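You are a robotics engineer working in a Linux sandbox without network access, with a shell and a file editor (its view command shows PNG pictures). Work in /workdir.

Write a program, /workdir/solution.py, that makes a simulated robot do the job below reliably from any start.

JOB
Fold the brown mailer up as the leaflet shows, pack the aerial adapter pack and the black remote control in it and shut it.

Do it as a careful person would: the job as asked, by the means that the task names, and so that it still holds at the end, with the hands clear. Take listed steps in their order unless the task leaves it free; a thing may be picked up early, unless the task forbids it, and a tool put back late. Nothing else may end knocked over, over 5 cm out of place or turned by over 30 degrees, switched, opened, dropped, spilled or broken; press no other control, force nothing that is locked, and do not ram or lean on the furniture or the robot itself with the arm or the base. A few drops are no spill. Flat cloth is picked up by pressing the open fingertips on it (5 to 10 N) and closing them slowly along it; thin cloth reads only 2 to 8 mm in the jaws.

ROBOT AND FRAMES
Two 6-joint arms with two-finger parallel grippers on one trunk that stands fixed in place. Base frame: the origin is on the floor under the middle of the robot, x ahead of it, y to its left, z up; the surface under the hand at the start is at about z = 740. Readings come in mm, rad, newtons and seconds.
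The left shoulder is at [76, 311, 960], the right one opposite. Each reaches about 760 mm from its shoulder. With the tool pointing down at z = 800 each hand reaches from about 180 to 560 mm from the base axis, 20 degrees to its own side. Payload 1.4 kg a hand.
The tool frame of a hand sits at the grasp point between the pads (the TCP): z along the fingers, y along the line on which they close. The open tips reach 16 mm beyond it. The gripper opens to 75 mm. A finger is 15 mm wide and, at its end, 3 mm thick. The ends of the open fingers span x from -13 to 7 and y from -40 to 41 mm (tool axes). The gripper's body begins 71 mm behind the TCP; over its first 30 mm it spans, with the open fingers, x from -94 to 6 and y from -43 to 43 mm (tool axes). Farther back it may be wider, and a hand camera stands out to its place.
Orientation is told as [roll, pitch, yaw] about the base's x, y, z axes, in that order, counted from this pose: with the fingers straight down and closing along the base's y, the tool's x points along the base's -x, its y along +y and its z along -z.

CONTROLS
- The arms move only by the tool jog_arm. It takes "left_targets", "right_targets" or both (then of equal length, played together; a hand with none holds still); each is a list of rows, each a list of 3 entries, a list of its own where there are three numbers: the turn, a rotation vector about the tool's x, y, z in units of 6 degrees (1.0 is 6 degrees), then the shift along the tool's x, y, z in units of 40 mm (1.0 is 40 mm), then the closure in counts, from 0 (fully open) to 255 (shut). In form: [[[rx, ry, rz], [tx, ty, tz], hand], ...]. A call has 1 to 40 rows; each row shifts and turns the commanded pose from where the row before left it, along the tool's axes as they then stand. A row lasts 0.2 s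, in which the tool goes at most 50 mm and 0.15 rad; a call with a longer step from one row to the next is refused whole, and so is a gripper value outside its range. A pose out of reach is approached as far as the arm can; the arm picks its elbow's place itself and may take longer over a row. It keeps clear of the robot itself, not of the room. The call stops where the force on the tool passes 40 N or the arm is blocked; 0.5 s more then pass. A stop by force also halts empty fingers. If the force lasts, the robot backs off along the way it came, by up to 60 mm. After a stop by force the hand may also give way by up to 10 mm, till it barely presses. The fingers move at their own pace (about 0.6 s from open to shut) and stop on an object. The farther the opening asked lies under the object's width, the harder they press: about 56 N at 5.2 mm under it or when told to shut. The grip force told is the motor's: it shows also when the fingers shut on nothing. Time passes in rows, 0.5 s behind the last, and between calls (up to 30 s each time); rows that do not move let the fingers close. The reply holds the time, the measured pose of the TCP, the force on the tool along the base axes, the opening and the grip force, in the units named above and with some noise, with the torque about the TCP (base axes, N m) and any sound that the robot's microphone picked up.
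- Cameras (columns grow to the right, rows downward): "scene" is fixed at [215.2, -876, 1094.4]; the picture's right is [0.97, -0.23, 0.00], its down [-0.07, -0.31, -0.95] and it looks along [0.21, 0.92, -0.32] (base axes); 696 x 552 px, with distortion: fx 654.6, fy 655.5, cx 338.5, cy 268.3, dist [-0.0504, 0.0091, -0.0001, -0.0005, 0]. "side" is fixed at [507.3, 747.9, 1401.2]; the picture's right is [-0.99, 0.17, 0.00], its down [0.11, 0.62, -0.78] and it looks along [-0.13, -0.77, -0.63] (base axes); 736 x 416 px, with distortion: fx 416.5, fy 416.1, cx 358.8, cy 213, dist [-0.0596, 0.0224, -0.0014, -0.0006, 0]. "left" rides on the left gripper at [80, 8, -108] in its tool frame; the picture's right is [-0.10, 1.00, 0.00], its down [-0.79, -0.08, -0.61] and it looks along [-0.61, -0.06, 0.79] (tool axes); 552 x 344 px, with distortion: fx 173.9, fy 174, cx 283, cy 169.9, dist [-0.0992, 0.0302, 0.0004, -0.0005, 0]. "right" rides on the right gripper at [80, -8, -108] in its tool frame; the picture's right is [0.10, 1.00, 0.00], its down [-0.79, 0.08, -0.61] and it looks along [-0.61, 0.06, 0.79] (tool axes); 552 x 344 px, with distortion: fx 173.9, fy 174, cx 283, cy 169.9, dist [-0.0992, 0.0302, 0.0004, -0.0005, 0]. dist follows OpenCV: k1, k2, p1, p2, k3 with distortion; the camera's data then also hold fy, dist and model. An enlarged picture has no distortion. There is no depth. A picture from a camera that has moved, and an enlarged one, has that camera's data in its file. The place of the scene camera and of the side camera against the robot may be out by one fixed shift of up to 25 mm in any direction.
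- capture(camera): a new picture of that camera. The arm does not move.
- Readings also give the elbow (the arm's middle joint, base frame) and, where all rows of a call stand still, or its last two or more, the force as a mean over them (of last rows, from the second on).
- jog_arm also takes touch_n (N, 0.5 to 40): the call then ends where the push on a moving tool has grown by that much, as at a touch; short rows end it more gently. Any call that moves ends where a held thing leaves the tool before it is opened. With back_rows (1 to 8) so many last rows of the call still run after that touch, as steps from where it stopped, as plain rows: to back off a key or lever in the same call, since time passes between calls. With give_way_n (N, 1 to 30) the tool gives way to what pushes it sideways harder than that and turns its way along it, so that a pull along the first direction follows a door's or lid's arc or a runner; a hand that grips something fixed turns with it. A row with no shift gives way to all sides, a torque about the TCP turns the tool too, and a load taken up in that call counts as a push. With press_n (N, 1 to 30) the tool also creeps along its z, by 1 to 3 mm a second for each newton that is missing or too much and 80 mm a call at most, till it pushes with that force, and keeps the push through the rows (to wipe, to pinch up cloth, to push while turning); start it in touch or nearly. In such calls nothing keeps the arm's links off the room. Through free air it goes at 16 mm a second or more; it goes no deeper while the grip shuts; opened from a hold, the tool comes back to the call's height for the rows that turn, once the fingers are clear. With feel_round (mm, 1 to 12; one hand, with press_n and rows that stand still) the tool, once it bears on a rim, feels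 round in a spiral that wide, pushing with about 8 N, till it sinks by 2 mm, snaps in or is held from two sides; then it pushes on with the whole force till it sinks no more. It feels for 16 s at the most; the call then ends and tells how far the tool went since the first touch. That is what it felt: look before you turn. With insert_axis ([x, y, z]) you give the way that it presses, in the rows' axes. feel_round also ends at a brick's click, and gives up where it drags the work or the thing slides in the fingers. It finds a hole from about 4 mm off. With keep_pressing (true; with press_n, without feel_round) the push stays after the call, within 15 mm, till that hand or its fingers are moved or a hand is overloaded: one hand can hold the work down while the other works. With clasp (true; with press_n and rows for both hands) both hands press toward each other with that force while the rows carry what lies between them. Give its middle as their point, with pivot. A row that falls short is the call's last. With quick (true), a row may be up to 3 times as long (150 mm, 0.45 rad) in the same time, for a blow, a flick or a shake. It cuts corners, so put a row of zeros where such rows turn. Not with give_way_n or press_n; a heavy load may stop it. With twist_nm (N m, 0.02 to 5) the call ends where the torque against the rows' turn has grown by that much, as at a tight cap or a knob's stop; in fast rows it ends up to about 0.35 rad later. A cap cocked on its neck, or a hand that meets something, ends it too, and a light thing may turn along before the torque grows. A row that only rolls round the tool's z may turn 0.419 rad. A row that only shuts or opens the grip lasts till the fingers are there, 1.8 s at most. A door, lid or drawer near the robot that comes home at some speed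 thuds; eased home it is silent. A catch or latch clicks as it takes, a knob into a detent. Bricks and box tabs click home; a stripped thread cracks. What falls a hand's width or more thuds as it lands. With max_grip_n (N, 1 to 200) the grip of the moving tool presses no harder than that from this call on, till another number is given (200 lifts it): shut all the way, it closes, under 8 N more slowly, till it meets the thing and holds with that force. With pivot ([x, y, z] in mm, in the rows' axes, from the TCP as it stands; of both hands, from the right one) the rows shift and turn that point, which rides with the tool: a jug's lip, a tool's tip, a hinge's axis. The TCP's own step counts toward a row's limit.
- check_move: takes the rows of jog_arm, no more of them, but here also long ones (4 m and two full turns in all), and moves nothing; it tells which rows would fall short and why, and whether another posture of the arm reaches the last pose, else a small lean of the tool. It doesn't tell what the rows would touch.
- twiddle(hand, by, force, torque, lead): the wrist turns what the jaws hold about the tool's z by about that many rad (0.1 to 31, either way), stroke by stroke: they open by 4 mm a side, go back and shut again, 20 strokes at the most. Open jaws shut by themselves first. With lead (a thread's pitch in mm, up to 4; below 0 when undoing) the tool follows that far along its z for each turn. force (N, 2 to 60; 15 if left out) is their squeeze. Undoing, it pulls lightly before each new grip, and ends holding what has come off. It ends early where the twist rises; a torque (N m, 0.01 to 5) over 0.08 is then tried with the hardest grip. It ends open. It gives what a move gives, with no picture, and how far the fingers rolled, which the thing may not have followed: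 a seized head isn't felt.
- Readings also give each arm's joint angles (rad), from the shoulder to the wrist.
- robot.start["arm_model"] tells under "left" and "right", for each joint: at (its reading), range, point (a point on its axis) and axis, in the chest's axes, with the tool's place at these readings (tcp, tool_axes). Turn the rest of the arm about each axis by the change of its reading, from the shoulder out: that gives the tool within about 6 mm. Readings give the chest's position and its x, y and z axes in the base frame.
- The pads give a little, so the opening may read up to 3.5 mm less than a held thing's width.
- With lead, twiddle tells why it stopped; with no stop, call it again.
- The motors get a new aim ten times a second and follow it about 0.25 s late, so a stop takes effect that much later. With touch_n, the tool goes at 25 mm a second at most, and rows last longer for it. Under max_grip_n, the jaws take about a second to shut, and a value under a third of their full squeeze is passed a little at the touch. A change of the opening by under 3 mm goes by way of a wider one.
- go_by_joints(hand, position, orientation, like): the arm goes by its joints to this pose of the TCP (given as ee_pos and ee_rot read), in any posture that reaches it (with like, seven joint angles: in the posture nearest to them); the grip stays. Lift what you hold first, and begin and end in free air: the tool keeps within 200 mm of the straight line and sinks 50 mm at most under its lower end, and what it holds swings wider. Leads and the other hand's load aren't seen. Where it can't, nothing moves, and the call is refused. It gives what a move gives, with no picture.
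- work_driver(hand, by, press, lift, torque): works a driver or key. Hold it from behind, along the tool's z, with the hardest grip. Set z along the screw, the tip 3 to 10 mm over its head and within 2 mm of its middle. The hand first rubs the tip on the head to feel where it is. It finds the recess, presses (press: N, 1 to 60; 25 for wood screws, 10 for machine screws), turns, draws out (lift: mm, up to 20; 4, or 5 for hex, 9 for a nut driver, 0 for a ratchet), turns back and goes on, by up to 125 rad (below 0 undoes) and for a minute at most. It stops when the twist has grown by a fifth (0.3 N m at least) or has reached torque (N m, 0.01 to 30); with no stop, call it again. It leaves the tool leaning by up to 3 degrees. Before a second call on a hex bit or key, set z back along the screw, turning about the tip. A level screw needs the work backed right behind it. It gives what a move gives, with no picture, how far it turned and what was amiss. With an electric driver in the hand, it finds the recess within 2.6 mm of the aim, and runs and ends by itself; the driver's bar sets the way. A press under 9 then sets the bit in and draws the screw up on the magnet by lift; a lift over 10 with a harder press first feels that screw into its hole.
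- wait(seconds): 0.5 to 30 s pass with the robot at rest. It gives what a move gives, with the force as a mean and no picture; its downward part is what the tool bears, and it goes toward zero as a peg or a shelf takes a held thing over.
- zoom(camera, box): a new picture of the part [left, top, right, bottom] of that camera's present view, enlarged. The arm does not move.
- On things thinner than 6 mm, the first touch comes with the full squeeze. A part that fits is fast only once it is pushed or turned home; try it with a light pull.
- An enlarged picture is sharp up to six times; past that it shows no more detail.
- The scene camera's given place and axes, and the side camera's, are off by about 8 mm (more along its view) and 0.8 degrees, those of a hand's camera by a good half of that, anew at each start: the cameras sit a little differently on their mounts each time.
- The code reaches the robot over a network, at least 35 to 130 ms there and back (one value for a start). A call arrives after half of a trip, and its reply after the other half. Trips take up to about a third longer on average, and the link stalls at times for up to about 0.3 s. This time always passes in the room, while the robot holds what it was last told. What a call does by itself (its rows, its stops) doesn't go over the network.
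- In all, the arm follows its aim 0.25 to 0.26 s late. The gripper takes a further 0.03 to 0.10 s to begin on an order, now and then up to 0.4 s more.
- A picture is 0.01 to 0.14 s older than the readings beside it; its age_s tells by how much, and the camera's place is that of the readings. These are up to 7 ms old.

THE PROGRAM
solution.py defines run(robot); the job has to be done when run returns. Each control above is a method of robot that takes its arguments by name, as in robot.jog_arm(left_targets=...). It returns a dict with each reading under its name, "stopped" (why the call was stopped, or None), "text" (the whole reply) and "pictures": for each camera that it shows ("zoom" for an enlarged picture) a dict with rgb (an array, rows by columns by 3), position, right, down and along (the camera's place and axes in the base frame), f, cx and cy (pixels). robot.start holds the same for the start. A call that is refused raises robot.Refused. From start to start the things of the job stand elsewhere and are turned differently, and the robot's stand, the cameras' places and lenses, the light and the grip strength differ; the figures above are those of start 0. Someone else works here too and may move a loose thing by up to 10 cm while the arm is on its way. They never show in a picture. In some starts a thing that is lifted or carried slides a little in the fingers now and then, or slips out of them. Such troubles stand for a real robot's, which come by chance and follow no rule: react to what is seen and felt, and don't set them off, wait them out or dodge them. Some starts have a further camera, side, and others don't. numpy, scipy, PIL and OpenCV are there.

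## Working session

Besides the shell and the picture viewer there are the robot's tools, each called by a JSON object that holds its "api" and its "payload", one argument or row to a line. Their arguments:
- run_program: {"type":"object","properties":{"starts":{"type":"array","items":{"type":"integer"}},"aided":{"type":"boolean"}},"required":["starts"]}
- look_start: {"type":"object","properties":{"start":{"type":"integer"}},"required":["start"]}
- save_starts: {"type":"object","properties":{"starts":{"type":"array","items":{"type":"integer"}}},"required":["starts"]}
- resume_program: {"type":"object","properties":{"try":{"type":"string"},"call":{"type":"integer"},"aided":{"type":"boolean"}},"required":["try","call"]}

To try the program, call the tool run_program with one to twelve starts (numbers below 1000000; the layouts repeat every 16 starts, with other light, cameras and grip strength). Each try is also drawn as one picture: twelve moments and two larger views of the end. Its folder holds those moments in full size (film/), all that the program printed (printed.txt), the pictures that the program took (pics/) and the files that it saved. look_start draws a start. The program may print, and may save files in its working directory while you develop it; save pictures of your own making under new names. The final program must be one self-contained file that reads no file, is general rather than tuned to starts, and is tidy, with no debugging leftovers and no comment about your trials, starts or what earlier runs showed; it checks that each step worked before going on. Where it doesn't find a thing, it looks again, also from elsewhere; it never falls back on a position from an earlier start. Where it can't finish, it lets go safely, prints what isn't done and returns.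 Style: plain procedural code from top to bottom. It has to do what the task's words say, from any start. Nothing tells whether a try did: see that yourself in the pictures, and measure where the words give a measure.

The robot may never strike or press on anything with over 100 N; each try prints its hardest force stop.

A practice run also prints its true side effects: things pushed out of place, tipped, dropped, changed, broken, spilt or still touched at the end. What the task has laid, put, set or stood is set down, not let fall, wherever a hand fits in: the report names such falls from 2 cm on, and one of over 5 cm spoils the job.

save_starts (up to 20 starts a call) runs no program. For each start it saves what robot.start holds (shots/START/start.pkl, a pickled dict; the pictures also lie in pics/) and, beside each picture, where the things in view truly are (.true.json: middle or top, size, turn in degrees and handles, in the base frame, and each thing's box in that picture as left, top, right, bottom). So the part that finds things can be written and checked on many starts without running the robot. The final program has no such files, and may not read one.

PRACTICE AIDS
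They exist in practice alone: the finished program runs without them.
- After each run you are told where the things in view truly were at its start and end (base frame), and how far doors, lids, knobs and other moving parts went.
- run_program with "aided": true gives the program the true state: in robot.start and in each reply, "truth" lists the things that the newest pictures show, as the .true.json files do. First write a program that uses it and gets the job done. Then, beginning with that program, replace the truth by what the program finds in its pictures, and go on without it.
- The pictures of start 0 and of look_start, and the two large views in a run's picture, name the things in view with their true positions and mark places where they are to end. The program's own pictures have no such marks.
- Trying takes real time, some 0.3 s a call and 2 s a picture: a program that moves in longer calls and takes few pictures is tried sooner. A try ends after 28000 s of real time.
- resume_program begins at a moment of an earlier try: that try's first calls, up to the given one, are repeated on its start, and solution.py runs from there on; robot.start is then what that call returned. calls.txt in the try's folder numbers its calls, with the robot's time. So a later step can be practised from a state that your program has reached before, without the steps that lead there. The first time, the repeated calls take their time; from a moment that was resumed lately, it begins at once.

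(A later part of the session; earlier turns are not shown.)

View /workdir/w/all_scene.png

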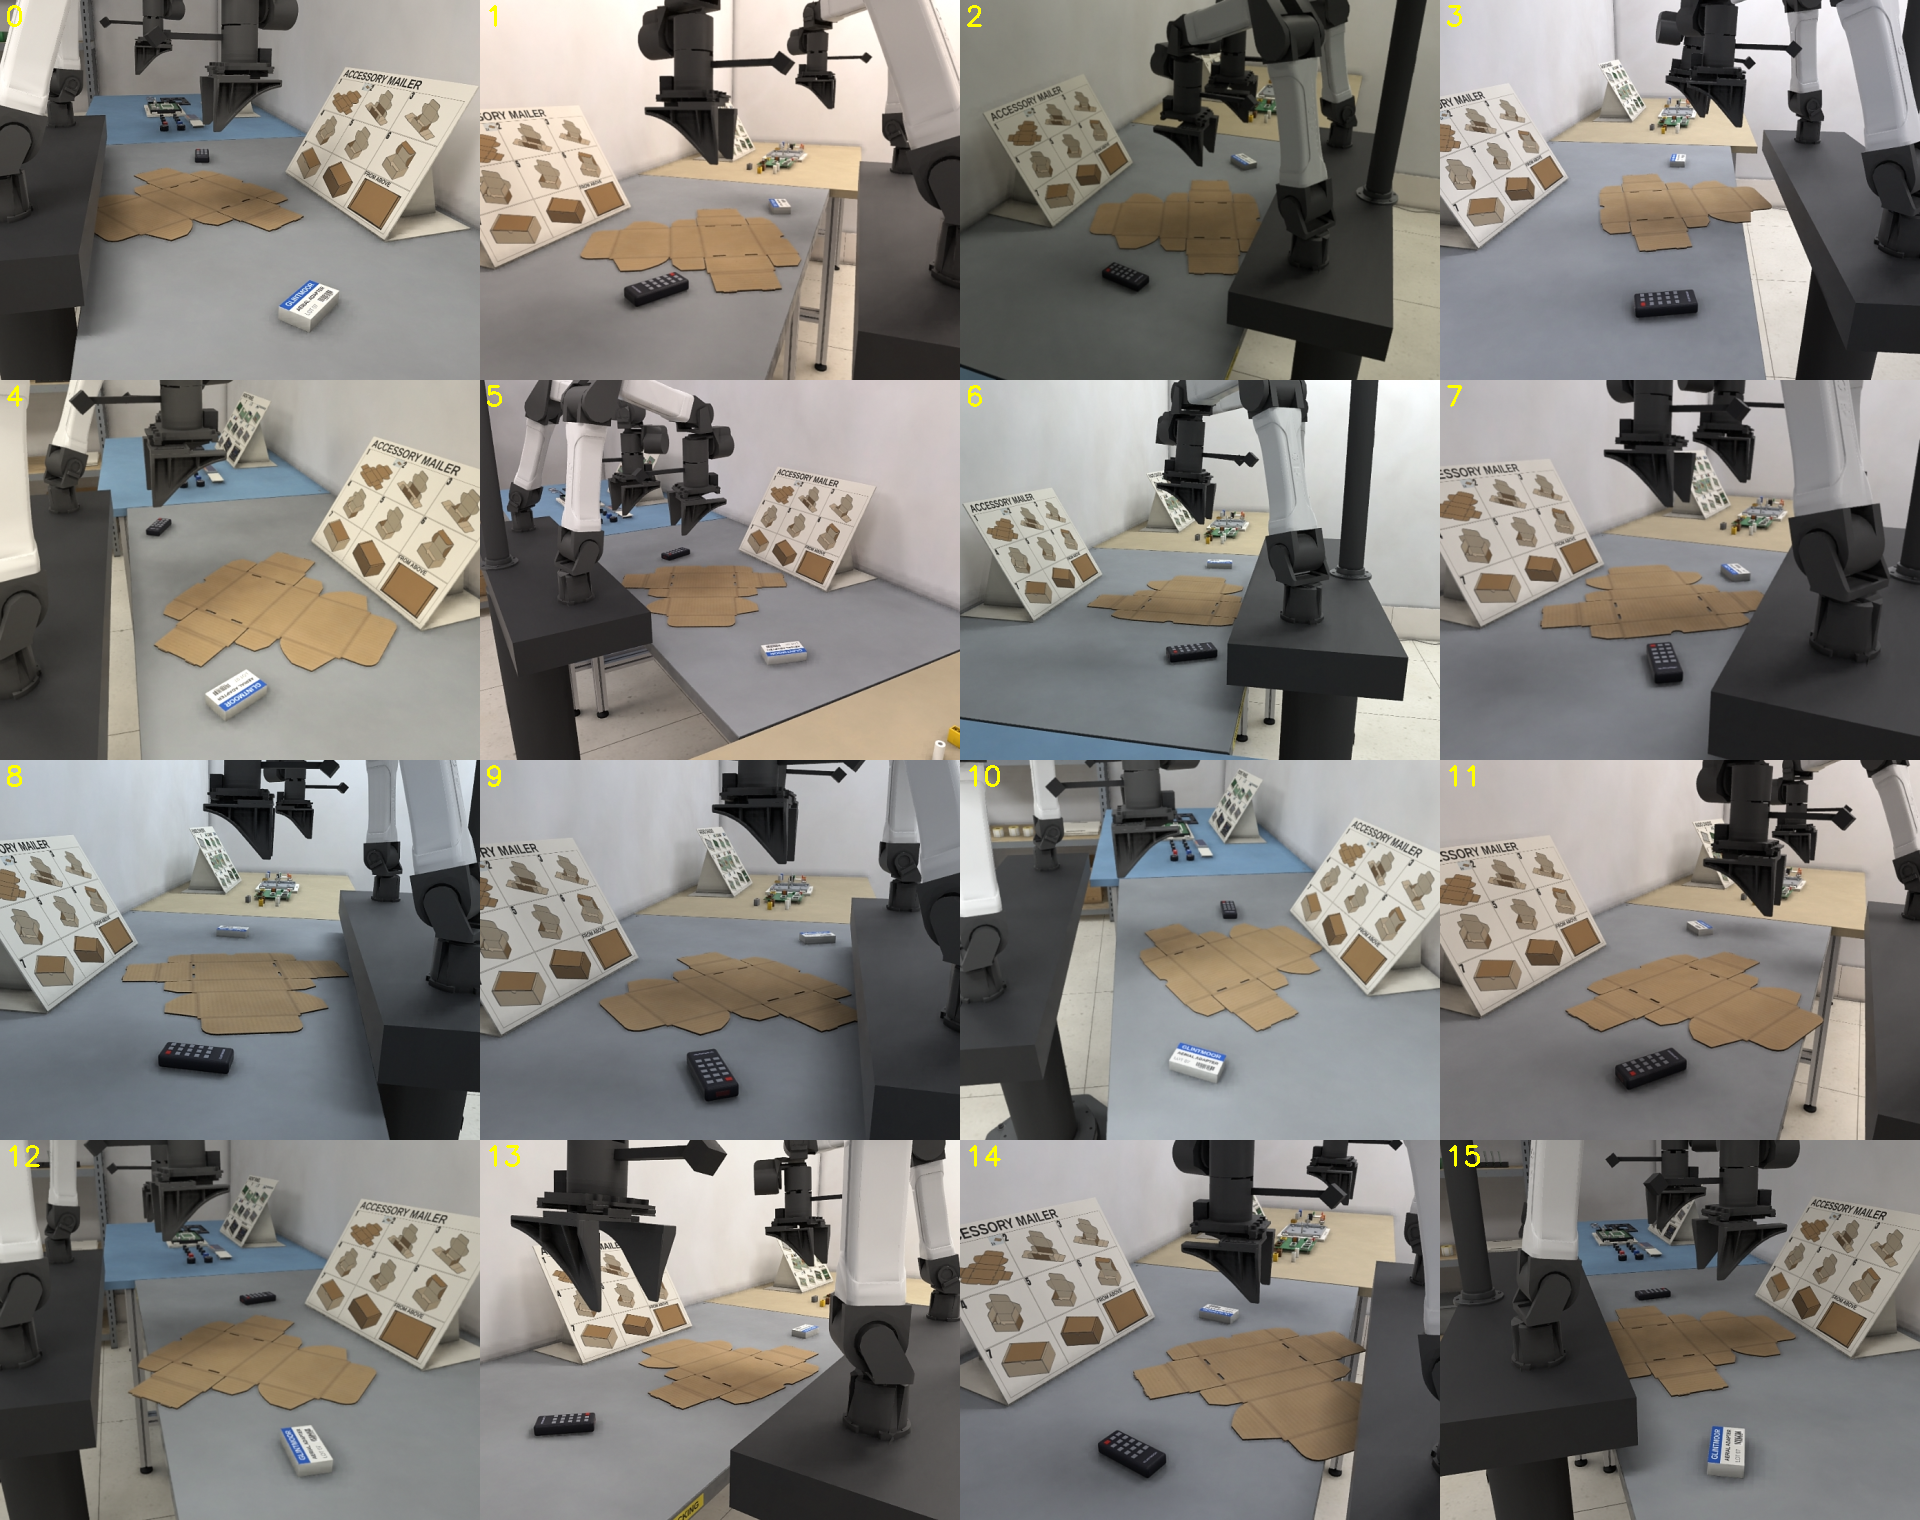

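View /workdir/w/all_side.png

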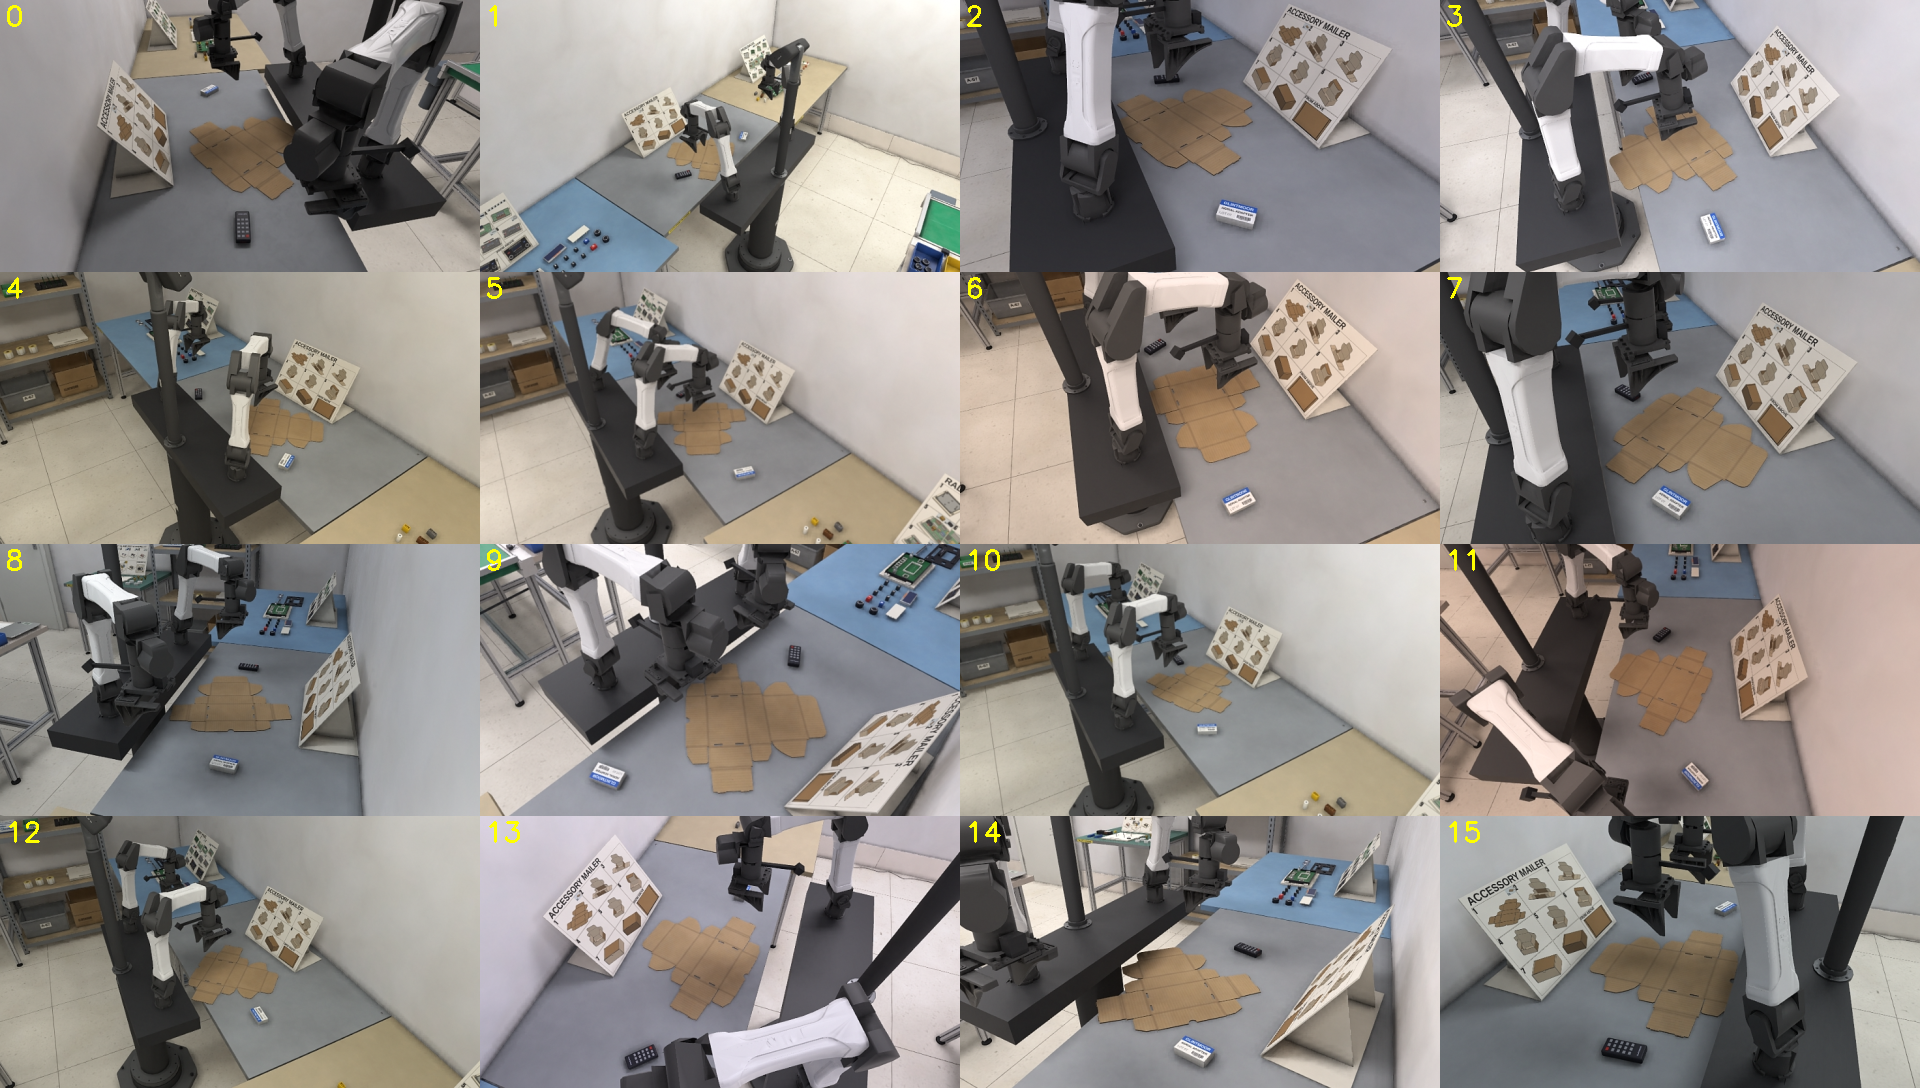

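```bash
cd /workdir; cat > solution.py <<'E'
from PIL import Image
import numpy as np, cv2
def run(robot):
    H,W=robot.start['pictures']['side']['rgb'].shape[:2]
    print(H,W)
    k=W/480
    ims=[]
    for (x,y) in [(52,103),(85,84),(113,65),(72,130),(104,110),(131,90),(90,158),(120,135),(147,114)]:
        r=robot.zoom(camera='side',box=[int((x-26)*k),int((y-22)*k),int((x+26)*k),int((y+22)*k)])
        ims.append(cv2.resize(r['pictures']['zoom']['rgb'],(520,440)))
    Image.fromarray(np.vstack([np.hstack(ims[i*3:i*3+3]) for i in range(3)])).save('leaf.png')
E
```

```text
(no output)
```

{"api": "run_program", "payload": {
  "starts": [15]
}}

```text
start 15: the program ran to its end; ended at 1 s after 9 calls; force stops 0; side effects: none; picture: runs/003_start15/film.png
truly, at the start (base frame, mm): brown mailer middle [297.0, -20.0, 741.0], turned -88.0 degrees; aerial adapter pack middle [283.0, -416.0, 750.0], turned 65.0 degrees; brown mailer inside top [301.0, -20.0, 743.0], turned -88.0 degrees; black remote control middle [354.0, 287.0, 749.0], turned -84.0 degrees; brown mailer right inner wall middle [306.0, -214.0, 741.0], turned to 0.0 degrees (shut 90.0, open 0.0); brown mailer right wall top middle [304.0, -179.0, 741.0], turned to 0.0 degrees (shut 90.0, open 0.0); brown mailer right outer wall middle [303.0, -145.0, 741.0], turned to -0.0 degrees (shut 90.0, open 0.0); brown mailer left outer wall middle [292.0, 105.0, 741.0], turned to -0.0 degrees (shut 90.0, open 0.0); brown mailer left wall top middle [290.0, 140.0, 741.0], turned to 0.0 degrees (shut 90.0, open 0.0); brown mailer right back ear middle [389.0, -131.0, 741.0], turned to 0.0 degrees (shut 90.0, open 0.0); brown mailer left back ear middle [379.0, 99.0, 741.0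], turned to 0.0 degrees (shut 90.0, open 0.0); brown mailer left inner wall middle [289.0, 174.0, 741.0], turned to 0.0 degrees (shut 90.0, open 0.0); brown mailer right front ear middle [216.0, -138.0, 741.0], turned to -0.0 degrees (shut 90.0, open 0.0); brown mailer left front ear middle [206.0, 91.0, 741.0], turned to -0.0 degrees (shut 90.0, open 0.0); brown mailer back wall middle [385.0, -16.0, 741.0], turned to -0.0 degrees (shut 90.0, open 0.0); brown mailer left lid wing middle [467.0, 93.0, 741.0], turned to 0.0 degrees (shut 90.0, open 0.0)
truly, at the end (base frame, mm): brown mailer middle [297.0, -20.0, 741.0], turned -88.0 degrees; aerial adapter pack middle [283.0, -416.0, 750.0], turned 65.0 degrees; brown mailer inside top [301.0, -20.0, 743.0], turned -88.0 degrees; black remote control middle [354.0, 287.0, 749.0], turned -84.0 degrees; brown mailer right inner wall middle [306.0, -214.0, 741.0], turned to 0.0 degrees (shut 90.0, open 0.0); brown mailer right wall top middle [304.0, -179.0, 741.0], turned to 0.0 degrees (shut 90.0, open 0.0); brown mailer right outer wall middle [303.0, -145.0, 741.0], turned to -0.0 degrees (shut 90.0, open 0.0); brown mailer left outer wall middle [292.0, 105.0, 741.0], turned to -0.0 degrees (shut 90.0, open 0.0); brown mailer left wall top middle [290.0, 140.0, 741.0], turned to 0.0 degrees (shut 90.0, open 0.0); brown mailer right back ear middle [389.0, -131.0, 741.0], turned to 0.0 degrees (shut 90.0, open 0.0); brown mailer left back ear middle [379.0, 99.0, 741.0], turned to 0.0 degrees (shut 90.0, open 0.0); brown mailer left inner wall middle [289.0, 174.0, 741.0], turned to 0.0 degrees (shut 90.0, open 0.0); brown mailer right front ear middle [216.0, -138.0, 741.0], turned to -0.0 degrees (shut 90.0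, open 0.0); brown mailer left front ear middle [206.0, 91.0, 741.0], turned to -0.0 degrees (shut 90.0, open 0.0); brown mailer back wall middle [385.0, -16.0, 741.0], turned to -0.0 degrees (shut 90.0, open 0.0); brown mailer left lid wing middle [467.0, 93.0, 741.0], turned to 0.0 degrees (shut 90.0, open 0.0)
truly, parts that move: brown mailer right inner wall turns from 90 (shut) to 0 (open) degrees: 0 at the start, 0 to 0 on the way, 0 at the end; brown mailer right wall top turns from 90 (shut) to 0 (open) degrees: 0 at the start, 0 to 0 on the way, 0 at the end; brown mailer right outer wall turns from 90 (shut) to 0 (open) degrees: -0 at the start, -0 to -0 on the way, -0 at the end; brown mailer left outer wall turns from 90 (shut) to 0 (open) degrees: -0 at the start, -0 to -0 on the way, -0 at the end; brown mailer left wall top turns from 90 (shut) to 0 (open) degrees: 0 at the start, 0 to 0 on the way, 0 at the end; brown mailer right back ear turns from 90 (shut) to 0 (open) degrees: 0 at the start, 0 to 0 on the way, 0 at the end; brown mailer left back ear turns from 90 (shut) to 0 (open) degrees: 0 at the start, 0 to 0 on the way, 0 at the end; brown mailer left inner wall turns from 90 (shut) to 0 (open) degrees: 0 at the start, 0 to 0 on the way, 0 at the end
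416 736
```

View /workdir/runs/003_start15/leaf.png

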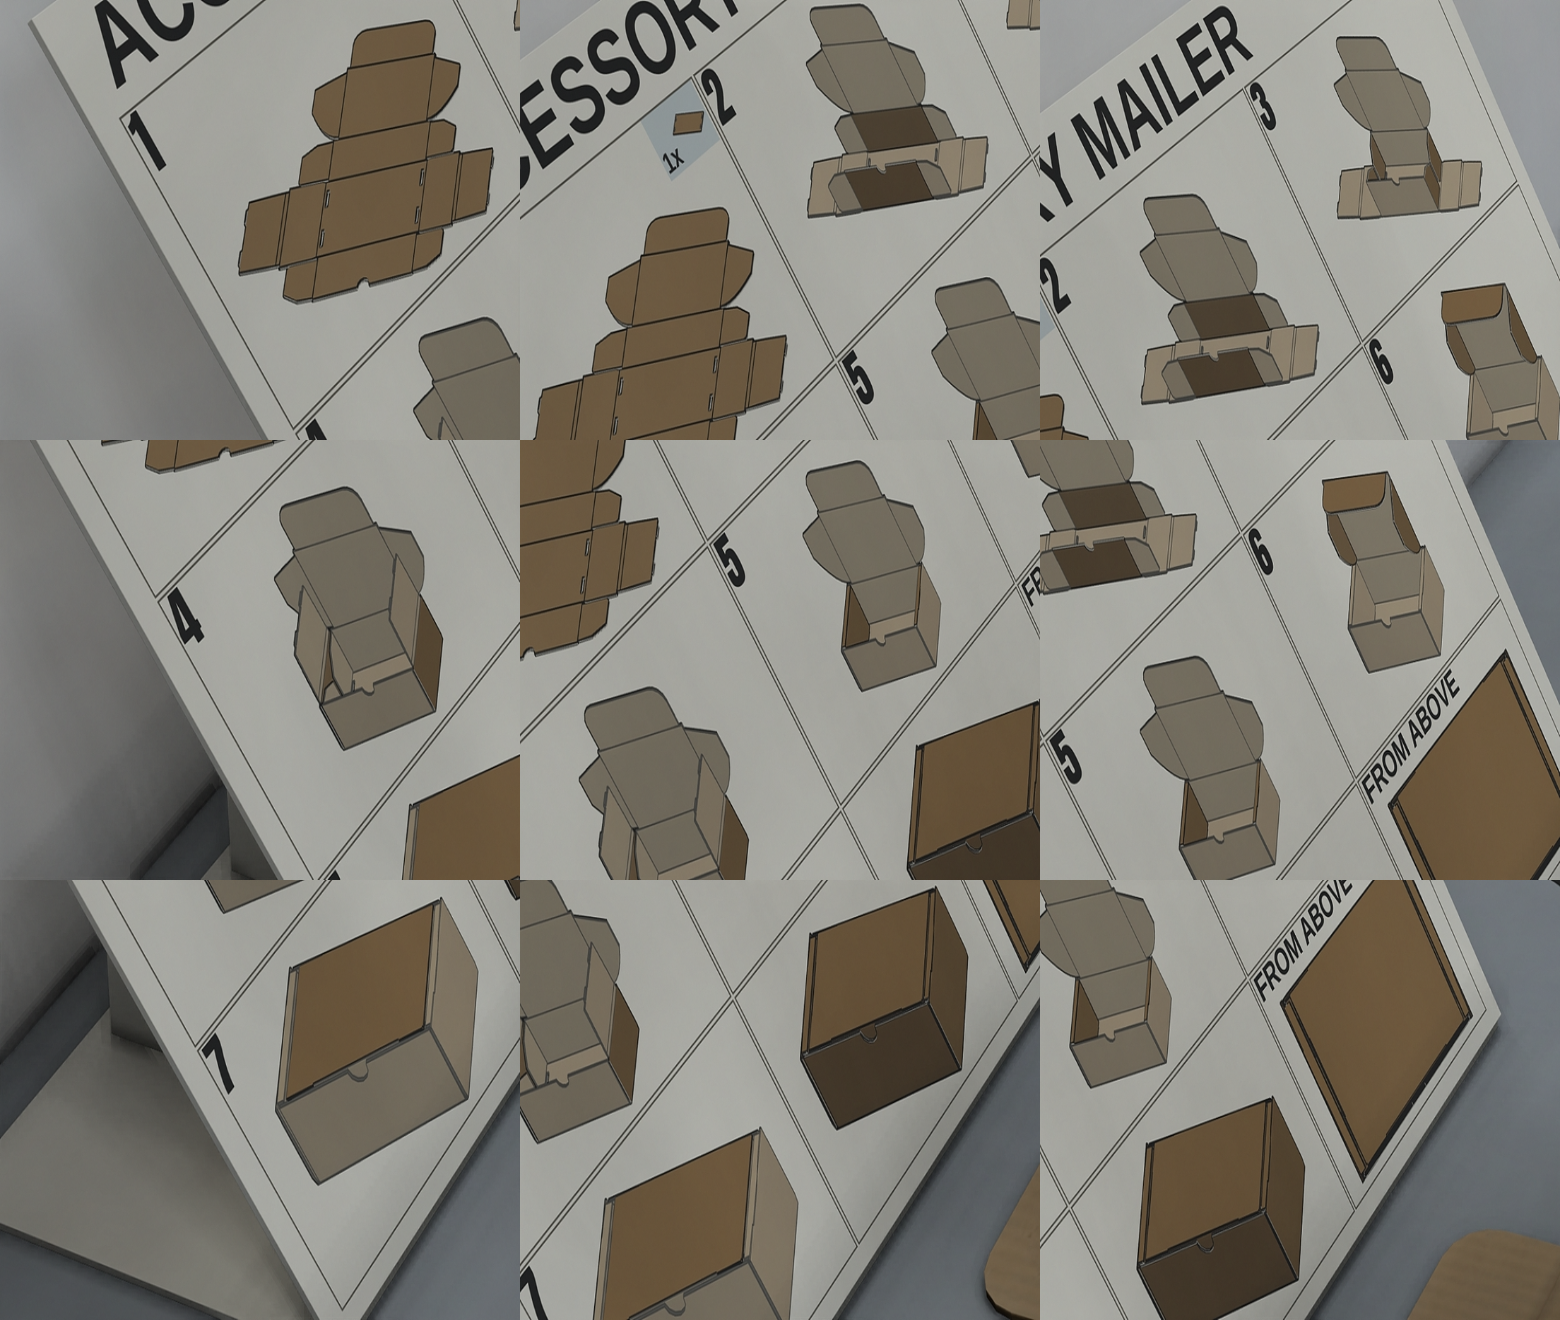

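```bash
cd /workdir; python3 -c "
import json,glob,pickle,numpy as np
from collections import defaultdict
R=defaultdict(list)
for s in range(16):
    T={}
    for f in glob.glob(f'shots/{s}/pics/*.true.json'):
        d=json.load(open(f))
        for t in d['things']: T[t['name']]=t
    m=T['brown mailer'];c=np.array(m['centre']);
    ax=[t for n,t in T.items() if n in('brown mailer lid','brown mailer back wall','brown mailer front wall')]
    a=np.radians(m['yaw'])
    M=np.array([[np.cos(a),np.sin(a),0],[-np.sin(a),np.cos(a),0],[0,0,1]])
    for n,t in T.items():
        if 'pivot' in t:
            R[n].append(np.r_[M@(t['centre']-c),M@(t['pivot']-c),M@t['axis'],M@(t.get('handles',[t['centre']])[0]-c)])
np.set_printoptions(precision=1,suppress=True,linewidth=200)
for n in sorted(R): print(n[13:].ljust(18),len(R[n]),np.mean(R[n],0))
"
```

```text
back wall          16 [-0.1 88.   0.  -0.1 56.5  0.   1.   0.   0.  -0.1 88.   0. ]
front wall         12 [ -0.1 -87.7   0.   -0.1 -56.4   0.   -1.    0.    0.   -0.1 -87.7   0. ]
left back ear      15 [-115.2   86.5    0.   -90.2   88.8    0.    -0.     1.     0.  -134.7   82.5    0. ]
left front ear     10 [-114.9  -86.6    0.   -89.9  -88.8    0.    -0.     1.     0.  -134.5  -82.7    0. ]
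left inner wall    8 [-194.3   -0.1    0.  -163.3    0.1    0.     0.     1.     0.  -217.6   -0.1    0. ]
left lid wing      11 [-105.3  174.8    0.   -82.2  172.6    0.    -0.     1.     0.  -128.1  186.     0. ]
left outer wall    13 [-125.1   -0.1    0.   -93.5   -0.1    0.    -0.     1.     0.  -125.1   -0.1    0. ]
left wall top      10 [-159.8   -0.1    0.  -156.3   -0.1    0.    -0.     1.     0.  -159.8   -0.1    0. ]
lid                13 [ -0.1 174.4   0.   -0.3 119.4   0.    1.    0.    0.   -0.1 174.4   0. ]
right back ear     13 [114.7  86.7   0.   89.6  88.9   0.    0.   -1.    0.  134.2  82.9   0. ]
right front ear    11 [114.9 -86.4   0.   89.8 -88.7   0.    0.   -1.    0.  134.5 -82.6   0. ]
right inner wall   12 [194.1   0.2   0.  163.    0.2   0.    0.   -1.    0.  217.3   0.2   0. ]
right lid wing     11 [105.1 174.9   0.   81.7 172.7   0.    0.   -1.    0.  127.9 186.3   0. ]
right outer wall   15 [124.8   0.3   0.   93.3   0.1   0.    0.   -1.    0.  124.8   0.3   0. ]
right wall top     14 [159.8   0.3   0.  156.1   0.2   0.    0.   -1.    0.  159.8   0.3   0. ]
tuck flap          8 [ -0.1 257.1   0.   -0.2 229.    0.    1.   -0.    0.    0.1 277.2   0. ]
```

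```bash
cd /workdir; cat > solution.py <<'E'
from PIL import Image
import numpy as np, cv2, time, os, sys
from scipy.spatial.transform import Rotation as Ro
def show(r,t=''):
    print(t,r['time_s'],r['stopped'],r['right_ee_pos'],r['right_ee_rot'],r['right_wrist_force'],r['right_width'],list(r.get('pictures',{})))
def run(robot):
    print(os.getcwd(), sys.path[:3], os.listdir('.'))
    print([a for a in dir(robot) if not a.startswith('_')])
    show(robot.start)
    Z=[[0,0,0],[0,0,0],0]
    t=time.time()
    r=robot.jog_arm(right_targets=[Z]*3);show(r,'zero')
    print(r['text'])
    r=robot.jog_arm(right_targets=[[[0,0,0],[0,0,.5],0]]*5);show(r,'down100')
    for i in range(3):
        r=robot.jog_arm(right_targets=[Z]*3);show(r,'zero')
    for i in range(6):
        r=robot.jog_arm(right_targets=[[[0,0,0],[0,0,-.05],0]]*1);show(r,'up2')
    for i in range(6):
        r=robot.jog_arm(right_targets=[[[0,0,0],[0,0,.05],0]]*1);show(r,'dn2')
    for i in range(6):
        r=robot.jog_arm(right_targets=[[[0,0,0],[0,.05,0],0]]*1);show(r,'y+2')
    for i in range(6):
        r=robot.jog_arm(right_targets=[[[0,0,0],[0,-.05,0],0]]*1);show(r,'y-2')
    for i in range(6):
        r=robot.jog_arm(right_targets=[[[0,0,0],[.05,0,0],0]]*1);show(r,'x+2')
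    for i in range(6):
        r=robot.jog_arm(right_targets=[[[0,0,0],[-.05,0,0],0]]*1);show(r,'x-2')
    print(time.time()-t)
    print(robot.check_move(right_targets=[[[0,0,0],[-10,0,0],0]]))
    r=robot.capture(camera='right');show(r)
    r=robot.capture(camera='scene');show(r)
    r=robot.zoom(camera='scene',box=[250,100,450,320])
    r=robot.jog_arm(right_targets=[[[0,0,3.75],[0,0,0],0]]*4+[Z]*2);show(r,'rot')
    r=robot.zoom(camera='scene',box=[230,100,430,320])
    r=robot.jog_arm(right_targets=[[[0,0,0],[0,0,0],255]]*2);show(r,'shut')
    r=robot.zoom(camera='scene',box=[230,100,430,320])
    r=robot.capture(camera='right');show(r)
    print(time.time()-t)
E
```

```text
(no output)
```

{"api": "run_program", "payload": {
  "starts": [0]
}}

```text
start 0: the program crashed; ended at 34 s after 43 calls; force stops 0; side effects: none; picture: runs/004_start0/film.png
truly, at the start (base frame, mm): brown mailer middle [388.0, 44.0, 741.0], turned 121.0 degrees; aerial adapter pack middle [436.0, -421.0, 750.0], turned 39.0 degrees; brown mailer inside top [385.0, 42.0, 743.0], turned 121.0 degrees; black remote control middle [423.0, 341.0, 749.0], turned -9.0 degrees; brown mailer left lid wing middle [292.0, -136.0, 741.0], turned to 0.0 degrees (shut 90.0, open 0.0); brown mailer left back ear middle [373.0, -99.0, 741.0], turned to 0.0 degrees (shut 90.0, open 0.0); brown mailer left inner wall middle [488.0, -123.0, 741.0], turned to 0.0 degrees (shut 90.0, open 0.0); brown mailer left wall top middle [470.0, -93.0, 741.0], turned to 0.0 degrees (shut 90.0, open 0.0); brown mailer left outer wall middle [452.0, -63.0, 741.0], turned to -0.0 degrees (shut 90.0, open 0.0); brown mailer lid middle [238.0, -45.0, 741.0], turned to -0.0 degrees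 (shut 90.0, open 0.0); brown mailer back wall middle [313.0, -1.0, 741.0], turned to -0.0 degrees (shut 90.0, open 0.0); brown mailer tuck flap middle [167.0, -88.0, 741.0], turned to -0.0 degrees (shut 90.0, open 0.0); brown mailer left front ear middle [522.0, -10.0, 741.0], turned to -0.0 degrees (shut 90.0, open 0.0); brown mailer right inner wall middle [289.0, 211.0, 741.0], turned to 0.0 degrees (shut 90.0, open 0.0); brown mailer right lid wing middle [184.0, 45.0, 741.0], turned to 0.0 degrees (shut 90.0, open 0.0); brown mailer front wall middle [464.0, 89.0, 741.0], turned to 0.0 degrees (shut 90.0, open 0.0)
truly, at the end (base frame, mm): brown mailer middle [388.0, 44.0, 741.0], turned 121.0 degrees; aerial adapter pack middle [436.0, -421.0, 750.0], turned 39.0 degrees; brown mailer inside top [385.0, 42.0, 743.0], turned 121.0 degrees; black remote control middle [423.0, 341.0, 749.0], turned -9.0 degrees; brown mailer left lid wing middle [292.0, -136.0, 741.0], turned to 0.0 degrees (shut 90.0, open 0.0); brown mailer left back ear middle [373.0, -99.0, 741.0], turned to 0.0 degrees (shut 90.0, open 0.0); brown mailer left wall top middle [470.0, -93.0, 741.0], turned to 0.0 degrees (shut 90.0, open 0.0); brown mailer left inner wall middle [488.0, -123.0, 741.0], turned to 0.0 degrees (shut 90.0, open 0.0); brown mailer left outer wall middle [452.0, -63.0, 741.0], turned to -0.0 degrees (shut 90.0, open 0.0); brown mailer lid middle [238.0, -45.0, 741.0], turned to -0.0 degrees (shut 90.0, open 0.0); brown mailer back wall middle [313.0, -1.0, 741.0], turned to -0.0 degrees (shut 90.0, open 0.0); brown mailer tuck flap middle [167.0, -88.0, 741.0], turned to -0.0 degrees (shut 90.0, open 0.0); brown mailer left front ear middle [522.0, -10.0, 741.0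], turned to -0.0 degrees (shut 90.0, open 0.0); brown mailer right lid wing middle [184.0, 45.0, 741.0], turned to 0.0 degrees (shut 90.0, open 0.0); brown mailer front wall middle [464.0, 89.0, 741.0], turned to 0.0 degrees (shut 90.0, open 0.0); brown mailer right back ear middle [255.0, 98.0, 741.0], turned to 0.0 degrees (shut 90.0, open 0.0)
truly, parts that move: brown mailer left lid wing turns from 90 (shut) to 0 (open) degrees: 0 at the start, 0 to 0 on the way, 0 at the end; brown mailer left back ear turns from 90 (shut) to 0 (open) degrees: 0 at the start, 0 to 0 on the way, 0 at the end; brown mailer left inner wall turns from 90 (shut) to 0 (open) degrees: 0 at the start, 0 to 0 on the way, 0 at the end; brown mailer left wall top turns from 90 (shut) to 0 (open) degrees: 0 at the start, 0 to 0 on the way, 0 at the end; brown mailer left outer wall turns from 90 (shut) to 0 (open) degrees: -0 at the start, -0 to -0 on the way, -0 at the end; brown mailer lid turns from 90 (shut) to 0 (open) degrees: -0 at the start, -0 to -0 on the way, -0 at the end; brown mailer back wall turns from 90 (shut) to 0 (open) degrees: -0 at the start, -0 to -0 on the way, -0 at the end; brown mailer tuck flap turns from 90 (shut) to 0 (open) degrees: -0 at the start, -0 to -0 on the way, -0 at the end
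0.005, -0.002, -0.005] [-2.2, -0.4, 0.3] 75.1 []
y-2 21.7 None [350.7, -170.2, 852.5] [0.003, 0.0, -0.004] [0.2, 1.1, 0.6] 75.1 []
y-2 22.4 None [351.0, -171.4, 852.0] [0.003, 0.0, -0.004] [1.1, 0.8, 0.5] 75.1 []
y-2 23.2 None [351.8, -173.7, 852.1] [0.003, 0.002, -0.003] [-0.1, 0.8, 0.2] 75.1 []
y-2 24.0 None [351.8, -177.0, 851.4] [0.002, 0.003, -0.003] [0.8, 0.6, -0.2] 75.1 []
y-2 24.8 None [352.4, -178.9, 851.5] [0.002, 0.003, -0.003] [0.7, 0.4, -1.2] 75.1 []
x+2 25.5 None [350.0, -179.4, 851.5] [0.002, 0.005, -0.004] [1.2, 0.8, -1.0] 75.1 []
x+2 26.3 None [348.2, -180.0, 851.7] [0.002, 0.005, -0.004] [1.0, 1.2, -0.4] 75.1 []
x+2 27.1 None [345.8, -180.1, 850.3] [0.002, 0.004, -0.002] [1.4, 0.7, -0.2] 75.1 []
x+2 27.8 None [343.5, -180.4, 851.5] [0.002, 0.004, -0.002] [1.1, 0.1, -0.1] 75.1 []
x+2 28.6 None [342.4, -180.5, 851.1] [0.002, 0.004, -0.004] [2.0, 0.1, -0.9] 75.1 []
x+2 29.4 None [340.2, -180.6, 850.4] [0.002, 0.004, -0.002] [1.6, 0.1, -0.5] 75.1 []
x-2 30.1 None [341.6, -180.5, 851.6] [0.003, 0.002, -0.003] [-0.5, -0.3, 0.3] 75.1 []
x-2 30.9 None [343.7, -179.5, 853.0] [0.005, -0.003, -0.003] [0.2, -0.5, 1.1] 75.1 []
x-2 31.7 None [345.7, -179.6, 852.9] [0.005, -0.003, -0.005] [-2.0, -0.6, 0.3] 75.1 []
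x-2 32.6 None [348.3, -179.7, 852.7] [0.005, -0.003, -0.005] [-1.7, -0.1, 0.3] 75.1 []
x-2 33.4 None [349.7, -179.2, 853.0] [0.005, -0.003, -0.005] [-2.0, -0.7, 0.4] 75.1 []
x-2 34.2 None [351.9, -178.2, 853.2] [0.005, -0.003, -0.003] [-1.0, -1.3, -0.3] 75.1 []
39.9906210899353
{'stopped': None, 'text': 'right hand would fall short: row 1 (row 1: joint 4 at its end (1 is at the shoulder); short by 231.0 mm and 0.0 rad; no clear posture reaches the last pose from here)', 'right hand would fall short': 'row 1 (row 1: joint 4 at its end (1 is at the shoulder); short by 231.0 mm and 0.0 rad; no clear posture reaches the last pose from here)', 'pictures': {}}
Traceback (most recent call last):
  File "solution.py", line 31, in run
    r=robot.capture(camera='right');show(r)
                                    ~~~~^^^
  File "solution.py", line 5, in show
    print(t,r['time_s'],r['stopped'],r['right_ee_pos'],r['right_ee_rot'],r['right_wrist_force'],r['right_width'],list(r.get('pictures',{})))
            ~^^^^^^^^^^
KeyError: 'time_s'
```

```bash
cd /workdir; cat runs/004*/printed.txt; ls runs/004*/pics
```

```text
['Refused', 'start']
 0.0 None [352.1, -179.5, 952.3] [0.004, 0.0, -0.003] [-1.5, -0.3, -0.5] 75.1 ['scene', 'right', 'left', 'side']
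zero 1.2 None [352.2, -179.5, 952.3] [0.004, 0.0, -0.003] [-0.1, 0.8, -0.6] 75.1 []
time_s: 1.2
left_ee_pos: [258.9, 469.8, 983.7]
left_ee_rot: [0.012, -0.002, 0.0]
left_wrist_force: [0.1, 0.5, -1.1]
left_mean force: [-0.03, 0.16, -0.24]
left_wrist_torque: [-0.03, 0.02, 0.01]
left_width: 75.1
left_finger_force: 0.0
left_joint angles: [-0.604, 0.084, 0.0, 1.723, 1.326, 1.58, -0.604]
left_elbow: [96.5, 321.9, 1225.7]
right_ee_pos: [352.2, -179.5, 952.3]
right_ee_rot: [0.004, 0.0, -0.003]
right_wrist_force: [-0.1, 0.8, -0.6]
right_mean force: [-0.41, -0.1, -0.04]
right_wrist_torque: [0.01, -0.01, 0.02]
right_width: 75.1
right_finger_force: 0.1
right_joint angles: [0.342, 0.326, 0.0, 1.553, 1.26, 1.567, 0.344]
right_elbow: [160.1, -263.4, 1210.6]
right joints allow a turn about the tool's z of: [1.745, -2.443]
chest position: [-0.0, 0.1, 960.0]
chest axes: [[1.0, 0.0, 0.0], [0.0, 1.0, 0.0], [0.0, 0.0, 1.0]]
down100 2.8 None [353.0, -178.4, 853.6] [0.005, -0.005, -0.006] [0.1, -0.4, 0.6] 75.1 []
zero 4.0 None [352.8, -177.7, 853.8] [0.005, -0.005, -0.004] [-0.2, -0.5, 0.6] 75.1 []
zero 5.1 None [352.8, -177.7, 853.7] [0.005, -0.005, -0.004] [-0.3, 0.3, 1.1] 75.1 []
zero 6.3 None [352.8, -177.7, 853.7] [0.005, -0.005, -0.004] [0.7, -0.1, 1.4] 75.1 []
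up2 7.1 None [352.0, -177.8, 853.9] [0.005, -0.002, -0.004] [-1.0, -0.2, -1.2] 75.1 []
up2 7.9 None [351.2, -178.1, 854.9] [0.003, 0.003, -0.004] [-0.5, 0.3, -0.1] 75.1 []
up2 8.6 None [352.0, -179.2, 856.6] [0.002, 0.004, -0.007] [1.7, 0.4, -0.6] 75.1 []
up2 9.4 None [351.3, -178.9, 858.6] [0.002, 0.006, -0.005] [0.8, 0.7, -0.2] 75.1 []
up2 10.2 None [350.7, -178.1, 859.9] [0.002, 0.005, -0.002] [2.5, 1.1, -0.2] 75.1 []
up2 10.9 None [351.2, -178.6, 861.0] [0.002, 0.005, -0.004] [0.1, 0.7, -0.5] 75.1 []
dn2 11.7 None [351.9, -178.9, 860.7] [0.002, 0.004, -0.004] [0.6, -0.3, 0.1] 75.1 []
dn2 12.5 None [351.3, -178.8, 859.3] [0.002, 0.004, -0.004] [0.2, -0.2, 0.2] 75.1 []
dn2 13.2 None [352.2, -178.3, 859.2] [0.004, 0.0, -0.003] [-0.7, 0.4, 0.3] 75.1 []
dn2 14.0 None [352.5, -178.9, 857.1] [0.005, -0.003, -0.005] [-0.4, -0.4, 1.1] 75.1 []
dn2 14.8 None [352.2, -179.0, 856.0] [0.005, -0.003, -0.003] [0.1, -0.1, -0.1] 75.1 []
dn2 15.5 None [352.1, -178.4, 854.8] [0.005, -0.005, -0.003] [1.3, -0.3, 1.3] 75.1 []
y+2 16.3 None [351.7, -178.0, 854.3] [0.005, -0.003, -0.003] [-0.8, -1.1, 0.7] 75.1 []
y+2 17.1 None [351.0, -175.9, 853.4] [0.003, -0.002, -0.002] [-1.7, -0.6, -0.7] 75.1 []
y+2 17.8 None [350.5, -174.1, 852.1] [0.003, 0.0, -0.002] [-0.9, -0.9, 1.3] 75.1 []
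y+2 18.6 None [351.8, -172.4, 853.1] [0.005, -0.002, -0.002] [-0.4, -1.5, 0.7] 75.1 []
y+2 19.4 None [351.2, -170.2, 852.7] [0.005, -0.002, -0.002] [-0.8, 0.2, 0.4] 75.1 []
y+2 20.1 None [350.7, -167.6, 852.5] [0.005, -0.002, -0.002] [-1.0, -0.2, 0.4] 75.1 []
y-2 20.9 None [351.4, -169.1, 852.5] [0.005, -0.002, -0.005] [-2.2, -0.4, 0.3] 75.1 []
y-2 21.7 None [350.7, -170.2, 852.5] [0.003, 0.0, -0.004] [0.2, 1.1, 0.6] 75.1 []
y-2 22.4 None [351.0, -171.4, 852.0] [0.003, 0.0, -0.004] [1.1, 0.8, 0.5] 75.1 []
y-2 23.2 None [351.8, -173.7, 852.1] [0.003, 0.002, -0.003] [-0.1, 0.8, 0.2] 75.1 []
y-2 24.0 None [351.8, -177.0, 851.4] [0.002, 0.003, -0.003] [0.8, 0.6, -0.2] 75.1 []
y-2 24.8 None [352.4, -178.9, 851.5] [0.002, 0.003, -0.003] [0.7, 0.4, -1.2] 75.1 []
x+2 25.5 None [350.0, -179.4, 851.5] [0.002, 0.005, -0.004] [1.2, 0.8, -1.0] 75.1 []
x+2 26.3 None [348.2, -180.0, 851.7] [0.002, 0.005, -0.004] [1.0, 1.2, -0.4] 75.1 []
x+2 27.1 None [345.8, -180.1, 850.3] [0.002, 0.004, -0.002] [1.4, 0.7, -0.2] 75.1 []
x+2 27.8 None [343.5, -180.4, 851.5] [0.002, 0.004, -0.002] [1.1, 0.1, -0.1] 75.1 []
x+2 28.6 None [342.4, -180.5, 851.1] [0.002, 0.004, -0.004] [2.0, 0.1, -0.9] 75.1 []
x+2 29.4 None [340.2, -180.6, 850.4] [0.002, 0.004, -0.002] [1.6, 0.1, -0.5] 75.1 []
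x-2 30.1 None [341.6, -180.5, 851.6] [0.003, 0.002, -0.003] [-0.5, -0.3, 0.3] 75.1 []
x-2 30.9 None [343.7, -179.5, 853.0] [0.005, -0.003, -0.003] [0.2, -0.5, 1.1] 75.1 []
x-2 31.7 None [345.7, -179.6, 852.9] [0.005, -0.003, -0.005] [-2.0, -0.6, 0.3] 75.1 []
x-2 32.6 None [348.3, -179.7, 852.7] [0.005, -0.003, -0.005] [-1.7, -0.1, 0.3] 75.1 []
x-2 33.4 None [349.7, -179.2, 853.0] [0.005, -0.003, -0.005] [-2.0, -0.7, 0.4] 75.1 []
x-2 34.2 None [351.9, -178.2, 853.2] [0.005, -0.003, -0.003] [-1.0, -1.3, -0.3] 75.1 []
39.9906210899353
{'stopped': None, 'text': 'right hand would fall short: row 1 (row 1: joint 4 at its end (1 is at the shoulder); short by 231.0 mm and 0.0 rad; no clear posture reaches the last pose from here)', 'right hand would fall short': 'row 1 (row 1: joint 4 at its end (1 is at the shoulder); short by 231.0 mm and 0.0 rad; no clear posture reaches the last pose from here)', 'pictures': {}}
Traceback (most recent call last):
  File "solution.py", line 31, in run
    r=robot.capture(camera='right');show(r)
                                    ~~~~^^^
  File "solution.py", line 5, in show
    print(t,r['time_s'],r['stopped'],r['right_ee_pos'],r['right_ee_rot'],r['right_wrist_force'],r['right_width'],list(r.get('pictures',{})))
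            ~^^^^^^^^^^
KeyError: 'time_s'
000_left.json
000_left.png
000_right.json
000_right.png
000_scene.json
000_scene.png
000_side.json
000_side.png
049_right.json
049_right.png
```

```bash
cd /workdir; pip list 2>/dev/null | head -40; which gcc cc g++; cat > solution.py <<'E'
from PIL import Image
import numpy as np, cv2, time, os, sys
def show(r,t=''):
    print(t,r['time_s'],r['stopped'],r['right_ee_pos'],r['right_ee_rot'],r['right_width'],r['left_ee_pos'],r['left_ee_rot'],r['left_width'])
def run(robot):
    Z=[[0,0,0],[0,0,0],0]
    t=time.time()
    def z():
        r=robot.zoom(camera='scene',box=[0,0,340,350])
    r=robot.jog_arm(left_targets=[Z]*2);show(r)
    z()
    r=robot.jog_arm(left_targets=[[[0,0,3.75],[0,0,0],0]]*2+[Z]*2);show(r,'rot')
    z()
    r=robot.jog_arm(left_targets=[[[0,0,3.75],[0,0,0],0]]*2+[Z]*2);show(r,'rot')
    z()
    r=robot.capture(camera='left')
    r=robot.zoom(camera='left',box=[180,110,400,250])
    r=robot.jog_arm(left_targets=[[[0,0,0],[0,0,0],255]]*2);show(r,'shut')
    z()
    r=robot.capture(camera='left')
    r=robot.zoom(camera='left',box=[180,110,400,250])
    r=robot.jog_arm(left_targets=[[[0,0,-3.75],[0,0,0],255]]*4);show(r,'shut')
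    z()
    print(time.time()-t)
E
python3 -c "
import pickle
st=pickle.load(open('shots/13/start.pkl','rb'))
for k,p in st['pictures'].items(): print(k,{a:(b if a!='rgb' else b.shape) for a,b in p.items()})
"
```

```text
scene {'position': array([ -32. ,  765.5, 1090.3]), 'right': array([-0.8393, -0.5437,  0.    ]), 'down': array([-0.135 ,  0.2085, -0.9687]), 'along': array([ 0.5266, -0.813 , -0.2484]), 'f': 630.7, 'cx': 338.5, 'cy': 268.3, 'fy': 631.6, 'dist': array([-0.0504,  0.0091, -0.0001, -0.0005,  0.    ]), 'model': 'radial', 'age_s': 0.028, 'rgb': (552, 696, 3)}
right {'position': array([ 221.4, -150.7, 1095.8]), 'right': array([-0.0949,  0.9955,  0.0059]), 'down': array([0.7873, 0.0714, 0.6124]), 'along': array([ 0.6092,  0.0628, -0.7905]), 'f': 173.9, 'cx': 283.0, 'cy': 169.9, 'fy': 174.0, 'dist': array([-0.0992,  0.0302,  0.0004, -0.0005,  0.    ]), 'model': 'radial', 'age_s': 0.036, 'rgb': (344, 552, 3)}
left {'position': array([ 192. ,  453.6, 1113.8]), 'right': array([0.0935, 0.9955, 0.0139]), 'down': array([ 0.7873, -0.0824,  0.611 ]), 'along': array([ 0.6094, -0.0462, -0.7914]), 'f': 173.9, 'cx': 283.0, 'cy': 169.9, 'fy': 174.0, 'dist': array([-0.0992,  0.0302,  0.0004, -0.0005,  0.    ]), 'model': 'radial', 'age_s': 0.017, 'rgb': (344, 552, 3)}
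side {'position': array([ 236.7,  525.9, 1639.8]), 'right': array([-0.9477, -0.3193,  0.    ]), 'down': array([-0.2649,  0.7861, -0.5585]), 'along': array([ 0.1783, -0.5293, -0.8295]), 'f': 454.7, 'cx': 358.8, 'cy': 213.0, 'fy': 454.3, 'dist': array([-0.0596,  0.0224, -0.0014, -0.0006,  0.    ]), 'model': 'radial', 'age_s': 0.042, 'rgb': (416, 736, 3)}
which: no gcc in (/usr/local/sbin:/usr/local/bin:/usr/sbin:/usr/bin:/sbin:/bin)
which: no cc in (/usr/local/sbin:/usr/local/bin:/usr/sbin:/usr/bin:/sbin:/bin)
which: no g++ in (/usr/local/sbin:/usr/local/bin:/usr/sbin:/usr/bin:/sbin:/bin)
```

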